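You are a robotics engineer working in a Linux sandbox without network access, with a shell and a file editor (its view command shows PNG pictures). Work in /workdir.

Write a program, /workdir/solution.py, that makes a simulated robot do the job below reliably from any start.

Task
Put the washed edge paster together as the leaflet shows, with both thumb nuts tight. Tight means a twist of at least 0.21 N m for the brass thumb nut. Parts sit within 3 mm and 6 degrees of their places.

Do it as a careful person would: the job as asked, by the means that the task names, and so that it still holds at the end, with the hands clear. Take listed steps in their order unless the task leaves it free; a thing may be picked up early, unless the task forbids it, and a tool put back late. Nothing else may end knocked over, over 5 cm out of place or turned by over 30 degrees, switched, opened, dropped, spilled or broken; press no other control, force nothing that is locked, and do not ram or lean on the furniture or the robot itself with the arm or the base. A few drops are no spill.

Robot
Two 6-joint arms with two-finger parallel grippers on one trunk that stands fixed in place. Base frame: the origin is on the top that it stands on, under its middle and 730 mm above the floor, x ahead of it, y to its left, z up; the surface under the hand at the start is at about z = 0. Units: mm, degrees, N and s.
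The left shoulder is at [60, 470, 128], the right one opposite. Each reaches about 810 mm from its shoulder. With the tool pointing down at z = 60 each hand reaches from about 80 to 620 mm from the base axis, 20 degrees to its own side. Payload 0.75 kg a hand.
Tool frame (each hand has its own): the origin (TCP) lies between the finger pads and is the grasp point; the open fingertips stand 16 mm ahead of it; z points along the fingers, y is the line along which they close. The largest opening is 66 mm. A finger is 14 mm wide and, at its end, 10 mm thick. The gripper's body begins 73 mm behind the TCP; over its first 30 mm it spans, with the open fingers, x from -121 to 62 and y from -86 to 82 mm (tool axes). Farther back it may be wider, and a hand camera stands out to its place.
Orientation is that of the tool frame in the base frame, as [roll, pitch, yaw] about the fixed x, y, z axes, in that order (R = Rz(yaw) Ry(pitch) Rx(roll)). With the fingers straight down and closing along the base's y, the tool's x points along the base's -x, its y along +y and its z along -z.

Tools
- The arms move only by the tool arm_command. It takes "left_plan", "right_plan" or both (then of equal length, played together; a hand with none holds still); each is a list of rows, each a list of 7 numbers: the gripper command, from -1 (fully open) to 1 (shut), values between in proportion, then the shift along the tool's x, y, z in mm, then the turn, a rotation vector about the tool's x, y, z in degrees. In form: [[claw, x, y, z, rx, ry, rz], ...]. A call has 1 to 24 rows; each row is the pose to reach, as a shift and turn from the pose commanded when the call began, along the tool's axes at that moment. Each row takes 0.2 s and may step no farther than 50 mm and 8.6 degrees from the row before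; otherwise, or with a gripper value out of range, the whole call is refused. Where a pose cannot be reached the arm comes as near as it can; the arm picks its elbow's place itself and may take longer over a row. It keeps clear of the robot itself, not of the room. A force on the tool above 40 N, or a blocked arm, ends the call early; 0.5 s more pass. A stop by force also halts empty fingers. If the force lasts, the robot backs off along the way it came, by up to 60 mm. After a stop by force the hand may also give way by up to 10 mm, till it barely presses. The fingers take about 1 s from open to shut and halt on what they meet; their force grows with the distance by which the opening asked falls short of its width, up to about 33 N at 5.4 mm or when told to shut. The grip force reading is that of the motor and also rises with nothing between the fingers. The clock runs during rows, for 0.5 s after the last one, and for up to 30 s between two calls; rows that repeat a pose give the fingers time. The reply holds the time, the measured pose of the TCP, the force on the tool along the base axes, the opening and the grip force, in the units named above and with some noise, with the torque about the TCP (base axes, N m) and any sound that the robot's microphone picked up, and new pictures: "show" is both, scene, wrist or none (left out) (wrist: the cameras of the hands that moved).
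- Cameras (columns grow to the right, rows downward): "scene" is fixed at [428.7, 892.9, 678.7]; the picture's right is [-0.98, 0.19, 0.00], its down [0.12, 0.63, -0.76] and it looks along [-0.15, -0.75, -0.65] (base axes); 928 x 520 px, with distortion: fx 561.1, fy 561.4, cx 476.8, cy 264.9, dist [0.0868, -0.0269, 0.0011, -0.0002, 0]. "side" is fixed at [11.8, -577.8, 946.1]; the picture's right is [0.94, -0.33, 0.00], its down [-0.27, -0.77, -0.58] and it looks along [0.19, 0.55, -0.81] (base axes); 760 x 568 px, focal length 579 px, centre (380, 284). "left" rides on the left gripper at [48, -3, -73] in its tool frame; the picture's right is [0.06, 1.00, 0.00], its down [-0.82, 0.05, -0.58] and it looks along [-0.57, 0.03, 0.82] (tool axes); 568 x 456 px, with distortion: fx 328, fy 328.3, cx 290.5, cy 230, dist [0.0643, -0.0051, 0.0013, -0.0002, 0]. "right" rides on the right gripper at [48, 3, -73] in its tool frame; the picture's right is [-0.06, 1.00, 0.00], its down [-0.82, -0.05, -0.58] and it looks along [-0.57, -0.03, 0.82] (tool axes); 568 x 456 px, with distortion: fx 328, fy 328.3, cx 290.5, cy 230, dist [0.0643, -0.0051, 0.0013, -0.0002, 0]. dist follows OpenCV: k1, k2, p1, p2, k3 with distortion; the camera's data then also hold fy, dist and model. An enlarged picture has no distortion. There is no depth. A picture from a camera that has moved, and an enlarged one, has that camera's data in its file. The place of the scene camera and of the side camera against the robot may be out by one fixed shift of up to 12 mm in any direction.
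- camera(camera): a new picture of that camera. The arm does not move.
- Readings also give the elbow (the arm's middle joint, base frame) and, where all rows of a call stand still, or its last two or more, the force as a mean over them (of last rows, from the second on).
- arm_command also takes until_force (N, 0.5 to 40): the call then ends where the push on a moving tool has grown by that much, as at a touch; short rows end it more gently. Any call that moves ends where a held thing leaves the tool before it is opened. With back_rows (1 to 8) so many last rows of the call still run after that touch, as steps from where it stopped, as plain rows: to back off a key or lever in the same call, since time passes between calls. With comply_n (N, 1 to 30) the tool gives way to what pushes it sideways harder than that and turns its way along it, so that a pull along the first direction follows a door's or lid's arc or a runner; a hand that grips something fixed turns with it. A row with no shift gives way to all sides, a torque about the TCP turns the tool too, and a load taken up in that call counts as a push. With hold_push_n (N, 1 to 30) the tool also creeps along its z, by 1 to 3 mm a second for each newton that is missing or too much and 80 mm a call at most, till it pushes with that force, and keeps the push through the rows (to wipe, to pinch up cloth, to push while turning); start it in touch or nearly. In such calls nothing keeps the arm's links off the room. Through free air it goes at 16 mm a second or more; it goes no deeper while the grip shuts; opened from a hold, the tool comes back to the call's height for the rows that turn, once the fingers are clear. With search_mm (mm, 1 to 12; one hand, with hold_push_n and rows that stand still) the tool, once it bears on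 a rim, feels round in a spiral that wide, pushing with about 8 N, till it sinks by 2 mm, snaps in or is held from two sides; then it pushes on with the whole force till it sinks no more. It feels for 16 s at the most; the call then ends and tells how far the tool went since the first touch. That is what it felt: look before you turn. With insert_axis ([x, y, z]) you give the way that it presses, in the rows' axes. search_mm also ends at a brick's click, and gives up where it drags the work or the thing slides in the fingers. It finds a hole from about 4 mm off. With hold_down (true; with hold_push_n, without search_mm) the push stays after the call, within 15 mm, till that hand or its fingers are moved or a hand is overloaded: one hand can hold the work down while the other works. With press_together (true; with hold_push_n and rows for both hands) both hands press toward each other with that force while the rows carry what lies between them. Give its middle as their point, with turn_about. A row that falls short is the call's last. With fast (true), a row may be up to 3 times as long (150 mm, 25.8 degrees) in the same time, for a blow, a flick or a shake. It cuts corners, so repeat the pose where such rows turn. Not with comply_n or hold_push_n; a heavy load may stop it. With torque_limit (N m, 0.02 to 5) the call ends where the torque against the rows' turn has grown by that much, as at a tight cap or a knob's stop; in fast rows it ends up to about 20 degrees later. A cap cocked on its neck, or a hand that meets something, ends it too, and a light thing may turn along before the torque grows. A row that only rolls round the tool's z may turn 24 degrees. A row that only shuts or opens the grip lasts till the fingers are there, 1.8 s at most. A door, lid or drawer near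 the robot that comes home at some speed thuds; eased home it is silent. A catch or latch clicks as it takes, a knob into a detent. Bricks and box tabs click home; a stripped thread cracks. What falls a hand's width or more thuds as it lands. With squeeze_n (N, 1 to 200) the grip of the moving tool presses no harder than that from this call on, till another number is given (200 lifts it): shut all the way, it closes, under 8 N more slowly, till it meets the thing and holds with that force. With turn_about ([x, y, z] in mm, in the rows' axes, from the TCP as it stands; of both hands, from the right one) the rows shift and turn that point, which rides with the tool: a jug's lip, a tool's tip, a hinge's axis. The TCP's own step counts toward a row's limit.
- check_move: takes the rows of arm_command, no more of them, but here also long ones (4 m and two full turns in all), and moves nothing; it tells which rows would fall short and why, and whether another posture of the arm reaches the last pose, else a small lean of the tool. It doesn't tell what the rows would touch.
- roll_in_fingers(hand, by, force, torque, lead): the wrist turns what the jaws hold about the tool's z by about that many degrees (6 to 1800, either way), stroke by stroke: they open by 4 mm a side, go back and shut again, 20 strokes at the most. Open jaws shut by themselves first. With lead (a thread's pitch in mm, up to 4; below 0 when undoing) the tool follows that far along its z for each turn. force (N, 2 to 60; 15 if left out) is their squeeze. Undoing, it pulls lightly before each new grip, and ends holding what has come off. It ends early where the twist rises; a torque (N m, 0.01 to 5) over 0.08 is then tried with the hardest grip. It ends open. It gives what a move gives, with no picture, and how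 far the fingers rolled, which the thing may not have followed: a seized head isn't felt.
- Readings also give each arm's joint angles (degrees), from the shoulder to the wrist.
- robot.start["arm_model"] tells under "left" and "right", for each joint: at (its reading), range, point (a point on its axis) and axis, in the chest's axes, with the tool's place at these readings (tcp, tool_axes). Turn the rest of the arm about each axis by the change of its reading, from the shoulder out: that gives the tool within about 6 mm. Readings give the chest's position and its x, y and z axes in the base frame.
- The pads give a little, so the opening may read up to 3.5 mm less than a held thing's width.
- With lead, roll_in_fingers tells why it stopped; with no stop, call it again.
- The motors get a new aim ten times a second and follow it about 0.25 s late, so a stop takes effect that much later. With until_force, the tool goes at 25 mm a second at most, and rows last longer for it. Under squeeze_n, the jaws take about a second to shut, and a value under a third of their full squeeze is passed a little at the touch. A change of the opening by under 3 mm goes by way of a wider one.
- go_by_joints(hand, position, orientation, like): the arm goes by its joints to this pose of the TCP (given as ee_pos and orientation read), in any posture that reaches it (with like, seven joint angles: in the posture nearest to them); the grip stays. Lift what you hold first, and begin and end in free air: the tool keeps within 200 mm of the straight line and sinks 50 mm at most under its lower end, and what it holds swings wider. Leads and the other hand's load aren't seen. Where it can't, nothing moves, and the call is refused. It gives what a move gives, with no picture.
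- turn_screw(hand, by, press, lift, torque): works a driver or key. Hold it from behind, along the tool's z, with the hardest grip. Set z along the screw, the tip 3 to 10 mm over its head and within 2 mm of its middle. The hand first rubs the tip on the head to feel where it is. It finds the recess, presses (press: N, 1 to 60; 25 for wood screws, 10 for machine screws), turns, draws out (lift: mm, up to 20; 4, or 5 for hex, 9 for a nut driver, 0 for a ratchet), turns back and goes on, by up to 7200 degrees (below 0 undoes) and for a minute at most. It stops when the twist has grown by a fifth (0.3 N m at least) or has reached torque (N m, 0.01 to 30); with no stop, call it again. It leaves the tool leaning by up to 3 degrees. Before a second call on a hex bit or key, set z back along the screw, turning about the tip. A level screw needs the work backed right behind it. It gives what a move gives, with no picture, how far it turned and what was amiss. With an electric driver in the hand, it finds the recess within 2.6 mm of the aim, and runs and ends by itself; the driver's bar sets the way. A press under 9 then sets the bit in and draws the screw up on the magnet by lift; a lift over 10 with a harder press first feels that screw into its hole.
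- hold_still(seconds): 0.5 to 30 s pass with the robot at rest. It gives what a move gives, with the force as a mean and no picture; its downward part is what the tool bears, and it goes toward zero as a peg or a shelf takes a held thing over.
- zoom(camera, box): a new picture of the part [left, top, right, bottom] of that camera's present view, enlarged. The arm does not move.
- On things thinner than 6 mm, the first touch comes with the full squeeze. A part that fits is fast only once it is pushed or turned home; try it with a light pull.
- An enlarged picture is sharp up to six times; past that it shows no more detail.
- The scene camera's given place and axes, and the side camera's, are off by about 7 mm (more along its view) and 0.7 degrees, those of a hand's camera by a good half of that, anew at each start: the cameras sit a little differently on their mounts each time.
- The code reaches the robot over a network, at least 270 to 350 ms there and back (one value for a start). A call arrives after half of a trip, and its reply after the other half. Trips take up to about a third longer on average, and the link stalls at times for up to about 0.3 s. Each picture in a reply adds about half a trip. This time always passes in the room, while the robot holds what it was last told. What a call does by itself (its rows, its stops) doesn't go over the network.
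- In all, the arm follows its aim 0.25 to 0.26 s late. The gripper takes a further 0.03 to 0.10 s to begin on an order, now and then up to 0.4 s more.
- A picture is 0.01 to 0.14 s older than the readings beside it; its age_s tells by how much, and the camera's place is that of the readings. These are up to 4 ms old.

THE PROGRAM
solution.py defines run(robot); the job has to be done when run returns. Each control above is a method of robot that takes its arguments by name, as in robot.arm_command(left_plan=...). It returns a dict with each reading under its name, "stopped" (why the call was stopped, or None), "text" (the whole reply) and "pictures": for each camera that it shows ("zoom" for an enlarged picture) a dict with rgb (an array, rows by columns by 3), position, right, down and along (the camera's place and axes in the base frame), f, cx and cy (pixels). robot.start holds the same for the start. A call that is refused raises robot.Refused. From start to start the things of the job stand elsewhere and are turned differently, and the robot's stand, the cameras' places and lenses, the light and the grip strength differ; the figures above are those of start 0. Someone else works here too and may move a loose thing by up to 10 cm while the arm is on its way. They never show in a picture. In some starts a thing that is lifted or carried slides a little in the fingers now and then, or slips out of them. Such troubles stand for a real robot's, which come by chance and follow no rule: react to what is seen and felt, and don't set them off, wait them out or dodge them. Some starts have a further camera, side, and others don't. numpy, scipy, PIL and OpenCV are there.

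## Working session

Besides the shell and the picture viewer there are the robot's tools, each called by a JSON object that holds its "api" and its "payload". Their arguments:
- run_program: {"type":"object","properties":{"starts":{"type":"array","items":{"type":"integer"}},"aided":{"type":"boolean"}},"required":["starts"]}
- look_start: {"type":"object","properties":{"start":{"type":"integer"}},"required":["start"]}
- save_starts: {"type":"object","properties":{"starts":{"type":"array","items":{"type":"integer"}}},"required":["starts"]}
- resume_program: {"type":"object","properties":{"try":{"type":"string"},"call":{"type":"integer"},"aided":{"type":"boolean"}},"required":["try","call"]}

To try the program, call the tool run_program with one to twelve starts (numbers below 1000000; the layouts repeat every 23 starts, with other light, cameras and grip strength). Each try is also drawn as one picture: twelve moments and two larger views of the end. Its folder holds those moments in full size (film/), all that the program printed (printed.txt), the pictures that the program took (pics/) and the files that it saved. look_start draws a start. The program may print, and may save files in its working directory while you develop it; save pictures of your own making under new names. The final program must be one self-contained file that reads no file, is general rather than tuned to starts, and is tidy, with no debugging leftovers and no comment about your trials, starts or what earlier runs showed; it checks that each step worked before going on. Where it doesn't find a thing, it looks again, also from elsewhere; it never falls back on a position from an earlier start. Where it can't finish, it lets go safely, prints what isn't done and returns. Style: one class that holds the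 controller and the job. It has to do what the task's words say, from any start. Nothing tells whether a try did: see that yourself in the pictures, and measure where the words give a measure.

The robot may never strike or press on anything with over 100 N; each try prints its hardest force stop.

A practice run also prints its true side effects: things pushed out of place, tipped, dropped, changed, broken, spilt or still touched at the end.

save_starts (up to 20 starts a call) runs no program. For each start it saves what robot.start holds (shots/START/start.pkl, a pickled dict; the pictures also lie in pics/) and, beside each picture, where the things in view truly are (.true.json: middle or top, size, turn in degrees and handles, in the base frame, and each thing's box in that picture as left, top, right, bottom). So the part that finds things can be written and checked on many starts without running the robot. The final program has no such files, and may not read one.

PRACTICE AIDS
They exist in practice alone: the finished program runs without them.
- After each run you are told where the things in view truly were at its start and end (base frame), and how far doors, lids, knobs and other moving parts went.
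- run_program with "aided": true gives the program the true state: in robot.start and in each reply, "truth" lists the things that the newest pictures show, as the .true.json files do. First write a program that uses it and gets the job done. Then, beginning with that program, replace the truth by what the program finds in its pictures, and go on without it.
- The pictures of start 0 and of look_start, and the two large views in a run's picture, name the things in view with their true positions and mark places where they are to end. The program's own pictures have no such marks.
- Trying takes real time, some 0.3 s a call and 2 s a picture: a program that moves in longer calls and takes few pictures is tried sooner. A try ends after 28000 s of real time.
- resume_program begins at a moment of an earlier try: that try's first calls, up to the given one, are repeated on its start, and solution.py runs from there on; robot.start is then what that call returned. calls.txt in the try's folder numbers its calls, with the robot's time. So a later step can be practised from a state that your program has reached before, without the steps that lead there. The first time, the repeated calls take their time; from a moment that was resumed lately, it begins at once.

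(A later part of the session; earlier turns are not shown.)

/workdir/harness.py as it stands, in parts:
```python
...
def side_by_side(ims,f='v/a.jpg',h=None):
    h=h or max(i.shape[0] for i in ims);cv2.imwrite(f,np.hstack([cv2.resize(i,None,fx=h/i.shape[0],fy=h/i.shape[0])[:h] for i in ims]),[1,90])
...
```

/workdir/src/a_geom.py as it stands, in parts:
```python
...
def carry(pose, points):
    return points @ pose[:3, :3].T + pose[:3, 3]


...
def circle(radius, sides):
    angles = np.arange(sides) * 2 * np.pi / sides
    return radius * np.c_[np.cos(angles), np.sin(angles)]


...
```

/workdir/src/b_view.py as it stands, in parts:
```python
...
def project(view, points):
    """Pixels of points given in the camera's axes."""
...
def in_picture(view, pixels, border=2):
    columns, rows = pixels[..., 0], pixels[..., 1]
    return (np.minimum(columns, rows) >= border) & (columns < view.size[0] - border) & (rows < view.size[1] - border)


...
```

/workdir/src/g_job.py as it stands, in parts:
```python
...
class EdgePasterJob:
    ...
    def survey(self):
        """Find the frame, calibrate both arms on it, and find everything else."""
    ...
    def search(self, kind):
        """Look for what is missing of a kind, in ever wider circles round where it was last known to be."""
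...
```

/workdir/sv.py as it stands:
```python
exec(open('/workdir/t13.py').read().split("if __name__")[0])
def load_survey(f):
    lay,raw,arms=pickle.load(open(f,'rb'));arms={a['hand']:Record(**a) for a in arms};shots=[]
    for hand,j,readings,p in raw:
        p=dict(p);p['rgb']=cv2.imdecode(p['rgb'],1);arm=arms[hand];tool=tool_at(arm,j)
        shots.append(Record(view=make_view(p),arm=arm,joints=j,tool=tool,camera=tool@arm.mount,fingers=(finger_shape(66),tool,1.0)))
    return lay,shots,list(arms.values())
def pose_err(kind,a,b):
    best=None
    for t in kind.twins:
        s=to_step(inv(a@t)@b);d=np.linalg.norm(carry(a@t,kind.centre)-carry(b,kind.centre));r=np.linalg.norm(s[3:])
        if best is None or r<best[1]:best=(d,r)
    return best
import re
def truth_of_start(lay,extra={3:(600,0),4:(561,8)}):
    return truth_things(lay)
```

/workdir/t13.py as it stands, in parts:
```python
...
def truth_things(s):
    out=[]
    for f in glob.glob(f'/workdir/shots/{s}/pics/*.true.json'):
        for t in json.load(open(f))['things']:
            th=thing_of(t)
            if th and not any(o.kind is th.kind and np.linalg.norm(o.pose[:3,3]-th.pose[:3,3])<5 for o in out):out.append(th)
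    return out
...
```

```bash
cd /workdir; export OMP_NUM_THREADS=1 OPENBLAS_NUM_THREADS=1; cat > t44.py <<'E'
exec(open('/workdir/sv.py').read())
lay,shots,arms=load_survey('runs/024_start33/survey.pkl')
print([(t.kind.name,t.pose[:3,3].round()) for t in truth_things(10)])
P=np.array([493,-50,8.]);ims=[]
for s in shots:
    c=carry(inv(s.camera),P);p=project(s.view,c)
    if in_picture(s.view,p,30):
        x,y=p.astype(int);im=cv2.copyMakeBorder(np.ascontiguousarray(s.view.rgb[:,:,::-1]),100,100,100,100,0)[y:y+200,x:x+200].copy();cv2.circle(im,(100,100),2,(0,0,255),-1);ims.append(im)
side_by_side(ims[:5],h=360)
E
python3 t44.py
```

```text
[('frame', array([267., -78.,   0.])), ('trough', array([271., 288.,   0.])), ('brass bearing', array([537., 248.,   0.])), ('blue bearing', array([135., -59.,   0.])), ('keeper plate', array([87., -5.,  0.])), ('brass bearing', array([ 62., 286.,   0.])), ('blue bearing', array([125., 177.,   0.])), ('keeper plate', array([ 179., -285.,    0.])), ('steel roller', array([ 344., -308.,   34.])), ('rubber roller', array([ 447., -188.,   20.])), ('wiper', array([236., 105.,   0.])), ('feed table', array([393., 146.,   0.])), ('thumb nut', array([  94., -222.,    0.])), ('thumb nut', array([ 259., -255.,    0.])), ('cradle', array([ 379., -312.,    0.]))]Traceback (most recent call last):
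  File "/workdir/t44.py", line 9, in <module>
    side_by_side(ims[:5],h=360)
    ^^^^^^^^^^^^
NameError: name 'side_by_side' is not defined
```

View /workdir/v/a.jpg

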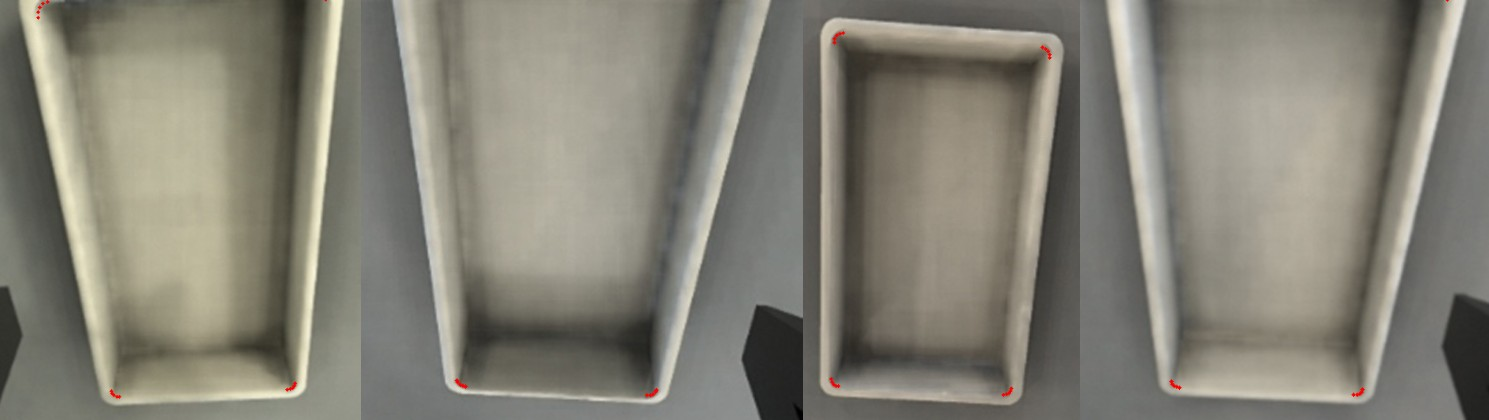

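```bash
cd /workdir; export OMP_NUM_THREADS=1 OPENBLAS_NUM_THREADS=1; sed -i 's/^side_by_side(ims\[:5\],h=360)/cv2.imwrite("v\/a.jpg",cv2.resize(np.hstack(ims[:5]),None,fx=1.6,fy=1.6))/' t44.py; python3 t44.py >/dev/null
```

```text
(no output)
```

View /workdir/v/a.jpg

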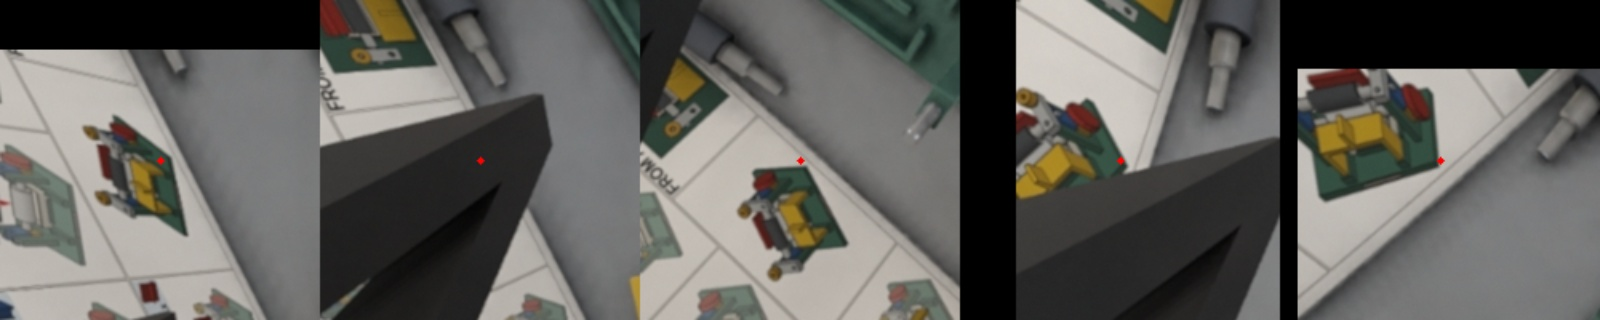

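```bash
cd /workdir; cat > slides.py <<'E'
import re,sys,glob
for run in sys.argv[1:]:
  for f in sorted(glob.glob(f'runs/{run}*/log.txt')):
    out=[]
    for l in open(f):
        m=re.search(r'held (.*?): ([\d.]+) of (\d+) \[(.*?)\] (.*)',l)
        if m:
            v=[float(x) for x in m.group(4).split()]
            if abs(v[4])>4 or abs(v[2])>2.5 and abs(v[4])<2 or float(m.group(2))<.5: out.append(l.strip()[:110])
        if 'Trouble' in l or 'left the' in l: out.append(l.strip()[:150])
    print('##',f);print('\n'.join(out[:14]))
E
python3 slides.py 031 032_start56 032_start52 032_start60 032_start54; grep -n -B6 -A12 "SAID.*\(left\|slip\|thud\)" runs/032_start56/log.txt | sed 's/\[[0-9]*\]//g' | cut -c1-190 | head -50
```

```text
## runs/031_start46/log.txt
Trouble: the blue bearing is not where it was.
## runs/031_start48/log.txt

## runs/031_start51/log.txt
Trouble: the feed table is not where it was.
Trouble: the feed table was not found.
Trouble: the feed table was not found.
Trouble: the feed table is not where it was.
Trouble: the feed table was not found.
Trouble: the feed table was not found.
Trouble: the feed table was not found.
Trouble: the feed table was not found.
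Trouble: the feed table was not found.
[229][230]  held feed table: 0.43 of 400 [-0.9 -0.9  0.5  1.3  1.1 -0.3] 7.4
[231][232]  held feed table: 0.40 of 400 [ 0.1 -0.  -0.   0.2 -0.5  0. ] 7.4
[235][236]  held feed table: 0.40 of 400 [ 0.2  0.  -0.2  0.5 -0.9  0.1] 7.4
[239][240]  held feed table: 0.69 of 396 [ -0.5   0.3  -1.9   0.3 -13.4   0.1] 7.4
Trouble: the feed table does not go in.
## runs/031_start57/log.txt
[30][31]  held trough: 0.93 of 289 [-2.2  0.   2.7  0.  -0.4  0.1] 53.7
[66][67]  held trough: 0.93 of 291 [-2.8  0.   2.6  0.1 -0.5 -0.3] 53.6
[186][187]  held trough: 0.93 of 290 [-2.5 -0.   2.6  0.1 -0.6 -0.2] 53.7
## runs/032_start56/log.txt
Trouble: the brass bearing is not where it was.
Trouble: the keeper plate does not go in.
SAID 600 stopped in row 11 (left hand): the held thing left the tool; the commanded pose is now the measured one
Trouble: the left hand was stopped: stopped in row 11 (left hand): the held thing left the tool; the commanded pose is now the measured one.
Trouble: no hand can take the keeper plate to its place.
Trouble: no hand can take the keeper plate to its place.
Trouble: no hand can take the keeper plate to its place.
Trouble: the keeper plate is not where it was.
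Trouble: the fingers missed the keeper plate.
[183][184]  held keeper plate: 0.75 of 341 [ 1.   0.1  0.7 -0.2 -4.4  0.3] 20.6
## runs/032_start52/log.txt
SAID 149 stopped in row 8 (left hand): the held thing left the tool; the commanded pose is now the measured one
Trouble: the left hand was stopped: stopped in row 8 (left hand): the held thing left the tool; the commanded pose is now the measured one.
Trouble: the fingers missed the blue bearing.
Trouble: the fingers missed the blue bearing.
Trouble: the fingers missed the blue bearing.
Trouble: the blue bearing is not where it was.
Trouble: row 3 steps farther than a row can; nothing moved.
Trouble: row 3 steps farther than a row can; nothing moved.
Trouble: row 3 steps farther than a row can; nothing moved.
Trouble: row 3 steps farther than a row can; nothing moved.
Trouble: row 3 steps farther than a row can; nothing moved.
Trouble: row 3 steps farther than a row can; nothing moved.
Trouble: row 3 steps farther than a row can; nothing moved.
Trouble: row 3 steps farther than a row can; nothing moved.
## runs/032_start60/log.txt

## runs/032_start54/log.txt
Trouble: no hand can take the wiper to its place.
Trouble: no hand can take the wiper to its place.
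Trouble: no hand can take the wiper to its place.
Trouble: no hand can take the wiper to its place.
Trouble: no hand can take the wiper to its place.
Trouble: no hand can take the wiper to its place.
Trouble: no hand can take the wiper to its place.
Trouble: no hand can take the wiper to its place.
Trouble: no hand can take the wiper to its place.
Trouble: no hand can take the wiper to its place.
Trouble: no hand can take the wiper to its place.
Trouble: no hand can take the wiper to its place.
Trouble: no hand can take the wiper to its place.
Trouble: no hand can take the wiper to its place.
282-    z 104.5 miss [ 0.2  0.6  1.1 -0.2 -0.  -0.3]
283-== call 432 t=892.1 keeper plate
284-  frame: 0.67 of 352 [ 0.2 -0.2  0.3 -0.   0.  -0. ]
285-  seated keeper plate: 0.89 of 318 [-0.   0.  -0.  -0.1  0.6  0.2]
286-== call 435 t=895.0 keeper plate
287-keeper plate: left hand, cost 5.6, to the frame
288:   SAID 438 left hand out of reach, approached as far as the arm can: row 4 (row 4: the arm would meet the robot's body; short by 4.0 mm and 0.0 degrees)
289-  keeper plate: 0.93 of 364 [ 0.9 -0.9  1.3 -0.1 -0.   0.1]
290-  at the part [ 1.8 -0.3 -6.9  0.1 -0.2  0.4]
291-  closed to 20.7 on 22
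292-    z 22.6 miss [ 2.1 -0.5 11.4  0.1 -0.   0.3]
293-  held keeper plate: 0.73 of 258 [-0.7  0.   0.1 -0.1  0.7  0.1] 20.7
294-  vantage 
295-  held keeper plate: 0.90 of 261 [ 0.8  0.1  0.5  0.  -3.6 -0.1] 20.7
296-  frame: 0.84 of 400 [ 0.3  0.2  0.1 -0.   0.  -0.2]
297-    z 143.1 miss [-1.3 -1.2 12.2  0.   0.3 -0. ]
298-    z 132.1 miss [-0.9 -0.4  8.   0.   0.2 -0. ]
299-  held keeper plate: 0.86 of 262 [ 0.1 -0.   0.  -0.1 -0.3  0. ] 20.7
300-  frame: 0.83 of 400 [-0.2 -0.2 -0.  -0.   0.  -0. ]
--
414-  keeper plate: 0.94 of 364 [-1.   2.4  0.2 -0.  -0.  -1.4]
415-  at the part [ 2.1 -0.5 -7.4  0.  -0.2 -0.1]
416-  closed to 20.9 on 22
417-    z 22.9 miss [ 0.7  0.3 10.7  0.3 -0.1  0.2]
418-  held keeper plate: 0.73 of 257 [-0.8  0.   0.2 -0.1  0.6  0.2] 20.9
419-  vantage 
420:   SAID 600 stopped in row 11 (left hand): the held thing left the tool; the commanded pose is now the measured one
421-Trouble: the left hand was stopped: stopped in row 11 (left hand): the held thing left the tool; the commanded pose is now the measured one.
422-== call 601 t=1187.0 keeper plate
423-  keeper plate: 0.53@[74. 23. 36.] 0.17@[380. 113.  -0.] 0.11@[371. 123.  11.]
424-  keeper plate: 0.73@[ 482. -116.    0.] 0.67@[ 668. -314.   11.] 0.50@[75. 24. 36.]
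425-Trouble: no hand can take the keeper plate to its place.
426-== call 629 t=1231.1 keeper plate
427-  keeper plate: 0.29@[ 458. -259.    0.] 0.22@[ 441. -256.   36.] 0.21@[ 444. -257.   11.]
428-  keeper plate: 0.59@[ 678. -245.   -0.] 0.57@[687. 139.  11.] 0.50@[686. 146.   1.]
429-Trouble: no hand can take the keeper plate to its place.
430-== call 668 t=1298.0 keeper plate
431-  keeper plate: 0.45@[354. -62.  11.] 0.41@[342. -55.   0.]
432-  keeper plate: 0.64@[338. -51.   0.] 0.44@[ 687. -284.   11.] 0.40@[ 429. -354.   11.]
```

```bash
cd /workdir; grep -n -B12 -A50 "SAID 149" runs/032_start52/log.txt | sed 's/\[[0-9]*\]//g' | cut -c1-170 | head -75; grep -E "^14[5-9] " runs/032_start52/replies.txt | cut -c1-200 | grep -v truth
```

```text
77-    dip 4.5 0.0 z 93.5 [-0.  -0.2 -3.9  0.7  0.3  0. ]
78-    z 34.0 miss [ 0.4 -1.   0.2 -0.   0.  -0. ]
79-== call 134 t=323.1 brass bearing
80-  frame: 0.79 of 400 [ 0.3 -0.   0.6 -0.1 -0.   0. ]
81-  seated brass bearing: 0.73 of 354 [-0.5 -0.4 -1.7  0.4  0.3 -0.2]
82-== call 137 t=328.0 brass bearing
83-brass bearing: left hand, cost 0.7, to the table
84-  brass bearing: 0.83 of 400 [-0.   0.9 -1.1  0.   0.  -0.8]
85-  at the part [-0.2 -0.1 -0.1  0.2 -0.1 -0.1]
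86-  closed to 25.6 on 26
87-    z 21.7 miss [ 0.1  0.3 -0.5  0.1 -0.1 -0.5]
88-  held brass bearing: 0.80 of 400 [-0.  -0.  -0.2  0.   0.4 -0.3] 25.6
89:   SAID 149 stopped in row 8 (left hand): the held thing left the tool; the commanded pose is now the measured one
90-Trouble: the left hand was stopped: stopped in row 8 (left hand): the held thing left the tool; the commanded pose is now the measured one.
91-== call 150 t=355.6 brass bearing
92-  brass bearing: 0.73@[260. 278.  -0.] 0.69@[260. 278.  24.] 0.63@[331. 585.  13.]
93-brass bearing: left hand, cost 0.7, to the table
94-  brass bearing: 0.83 of 400 [ 0.4  0.1 -0.2  0.  -0.  -0.5]
95-  at the part [ 0.6  0.2 -0.2 -0.   0.1  0.2]
96-  closed to 25.6 on 26
97-    z 21.4 miss [-0.4  0.4 -0.7  0.2  0.1  0. ]
98-  held brass bearing: 0.80 of 400 [ 0.3  0.  -0.5  0.2  0.2  0. ] 25.7
99-  held brass bearing: 0.75 of 400 [ 0. -0. -0.  0. -0.  0.] 25.7
100-    z 8.0 miss [-0.9 -0.5 -1.4 -0.   0.2  0. ]
101-    z 3.0 miss [-0.9  0.3 -0.1 -0.   0.2  0. ]
102-    z -1.5 miss [ 0.1 -0.   1.7 -0.1  0.2  0. ]
103-== call 176 t=403.6 brass bearing
104-brass bearing: right hand, cost 0.4, to the frame
105-  brass bearing: 0.81 of 400 [ 1.   0.2 -0.6 -0.   0.1  0. ]
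106-  at the part [ 1.  -1.5  1.5 -0.  -0.  -0.3]
107-  closed to 25.5 on 26
108-    z 21.4 miss [ 0.3 -2.1 -2.7 -0.1 -0.1  0.1]
109-  held brass bearing: 0.76 of 400 [-0.1 -0.3 -0.6 -0.1  0.3  0.1] 25.5
110-  vantage 
111-  held brass bearing: 0.68 of 400 [ 0.  -0.   0.  -0.   0.1 -0. ] 25.5
112-  frame: 0.87 of 339 [ 0.1  0.1 -0.  -0.  -0.   0. ]
113-    z 106.0 miss [ 0.1 -0.3  1.1 -0.1 -0.   0.1]
114-  held brass bearing: 0.62 of 400 [ 0.  -0.  -0.   0.1  0.2 -0.1] 25.5
115-  frame: 0.77 of 236 [-0.1  0.1  0.  -0.1  0.   0. ]
116-    z 98.0 miss [-0.2 -0.8 -0.  -0.2  0.1  0.1]
117-    lining up [-0.2 -0.8  5. ] [-0.2  0.1  0.1]
118-    lining up [-0.2 -0.8  2.8] [-0.3  0.2  0.1]
119-    lining up [-0.3 -0.8  2.6] [-0.3  0.2  0.1]
120-    lining up [-0.7 -1.1  1.7] [-0.4  0.3  0.1]
121-    lining up [-0.1 -0.5 -0.6] [-0.1  0.   0. ]
122-    dip 4.5 0.0 z 93.0 [-0.4 -1.4 -3.  -0.9  0.6 -0.1]
123-    dip 4 3.5 z 93.0 [-0.4 -1.  -5.  -1.1  0.4  0.2]
124-    z 33.5 miss [-0.3 -0.8  0.5 -0.4  0.1  0.1]
125-== call 205 t=457.6 brass bearing
126-  frame: 0.69 of 400 [ 0.3 -0.2 -0.1 -0.   0.  -0. ]
127-  seated brass bearing: 0.70 of 361 [-0.7 -0.1 -1.1  0.1  0.2 -0.1]
128-== call 208 t=462.0 brass bearing
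129-== call 208 t=462.0 steel roller
130-steel roller: right hand, cost 0.8, to the frame
131-  steel roller: 0.73 of 400 [ 0.1 -0.4  0.1 -0.  -0.2  0. ]
132-  at the part [ 0.3  0.6 -0.  -0.   0.  -0.1]
133-  closed to 35.2 on 36
134-    z 56.2 miss [-1.2 -0.8 -3.5 -0.3  0.2  0.2]
135-  held steel roller: 0.72 of 398 [ 1.1 -0.2 -0.4 -0.   0.2  0. ] 35.2
136-  vantage [4, 15, 19, 6, 49]
137-  held steel roller: 0.83 of 398 [-0.   0.  -0.1  0.   0.1 -0. ] 35.2
138-  frame: 0.80 of 335 [-0.5  0.2 -0.1  0.   0.  -0.1]
139-    z 157.8 miss [-1.4 -1.6 -3.5 -0.5  0.2  0.1]
145 arm_command t=347.8 left pos=[253.4, 280.6, 17.9] F=[1.3, -0.9, 3.7] op=39.5 gf=0.1 stop=None 
146 arm_command t=349.3 left pos=[253.2, 280.9, 16.8] F=[-1.3, 1.1, 2.6] op=25.6 gf=32.1 stop=None 
147 arm_command t=351.4 left pos=[253.7, 281.0, 38.2] F=[-0.5, -0.6, -5.9] op=25.6 gf=33.1 stop=None 
149 arm_command t=354.5 left pos=[256.4, 270.8, 156.9] F=[4.9, -5.7, 1.5] op=0.0 gf=25.7 stop=stopped in row 8 (left hand): the held thing left the tool; the commanded pose is now the measured one sto
```

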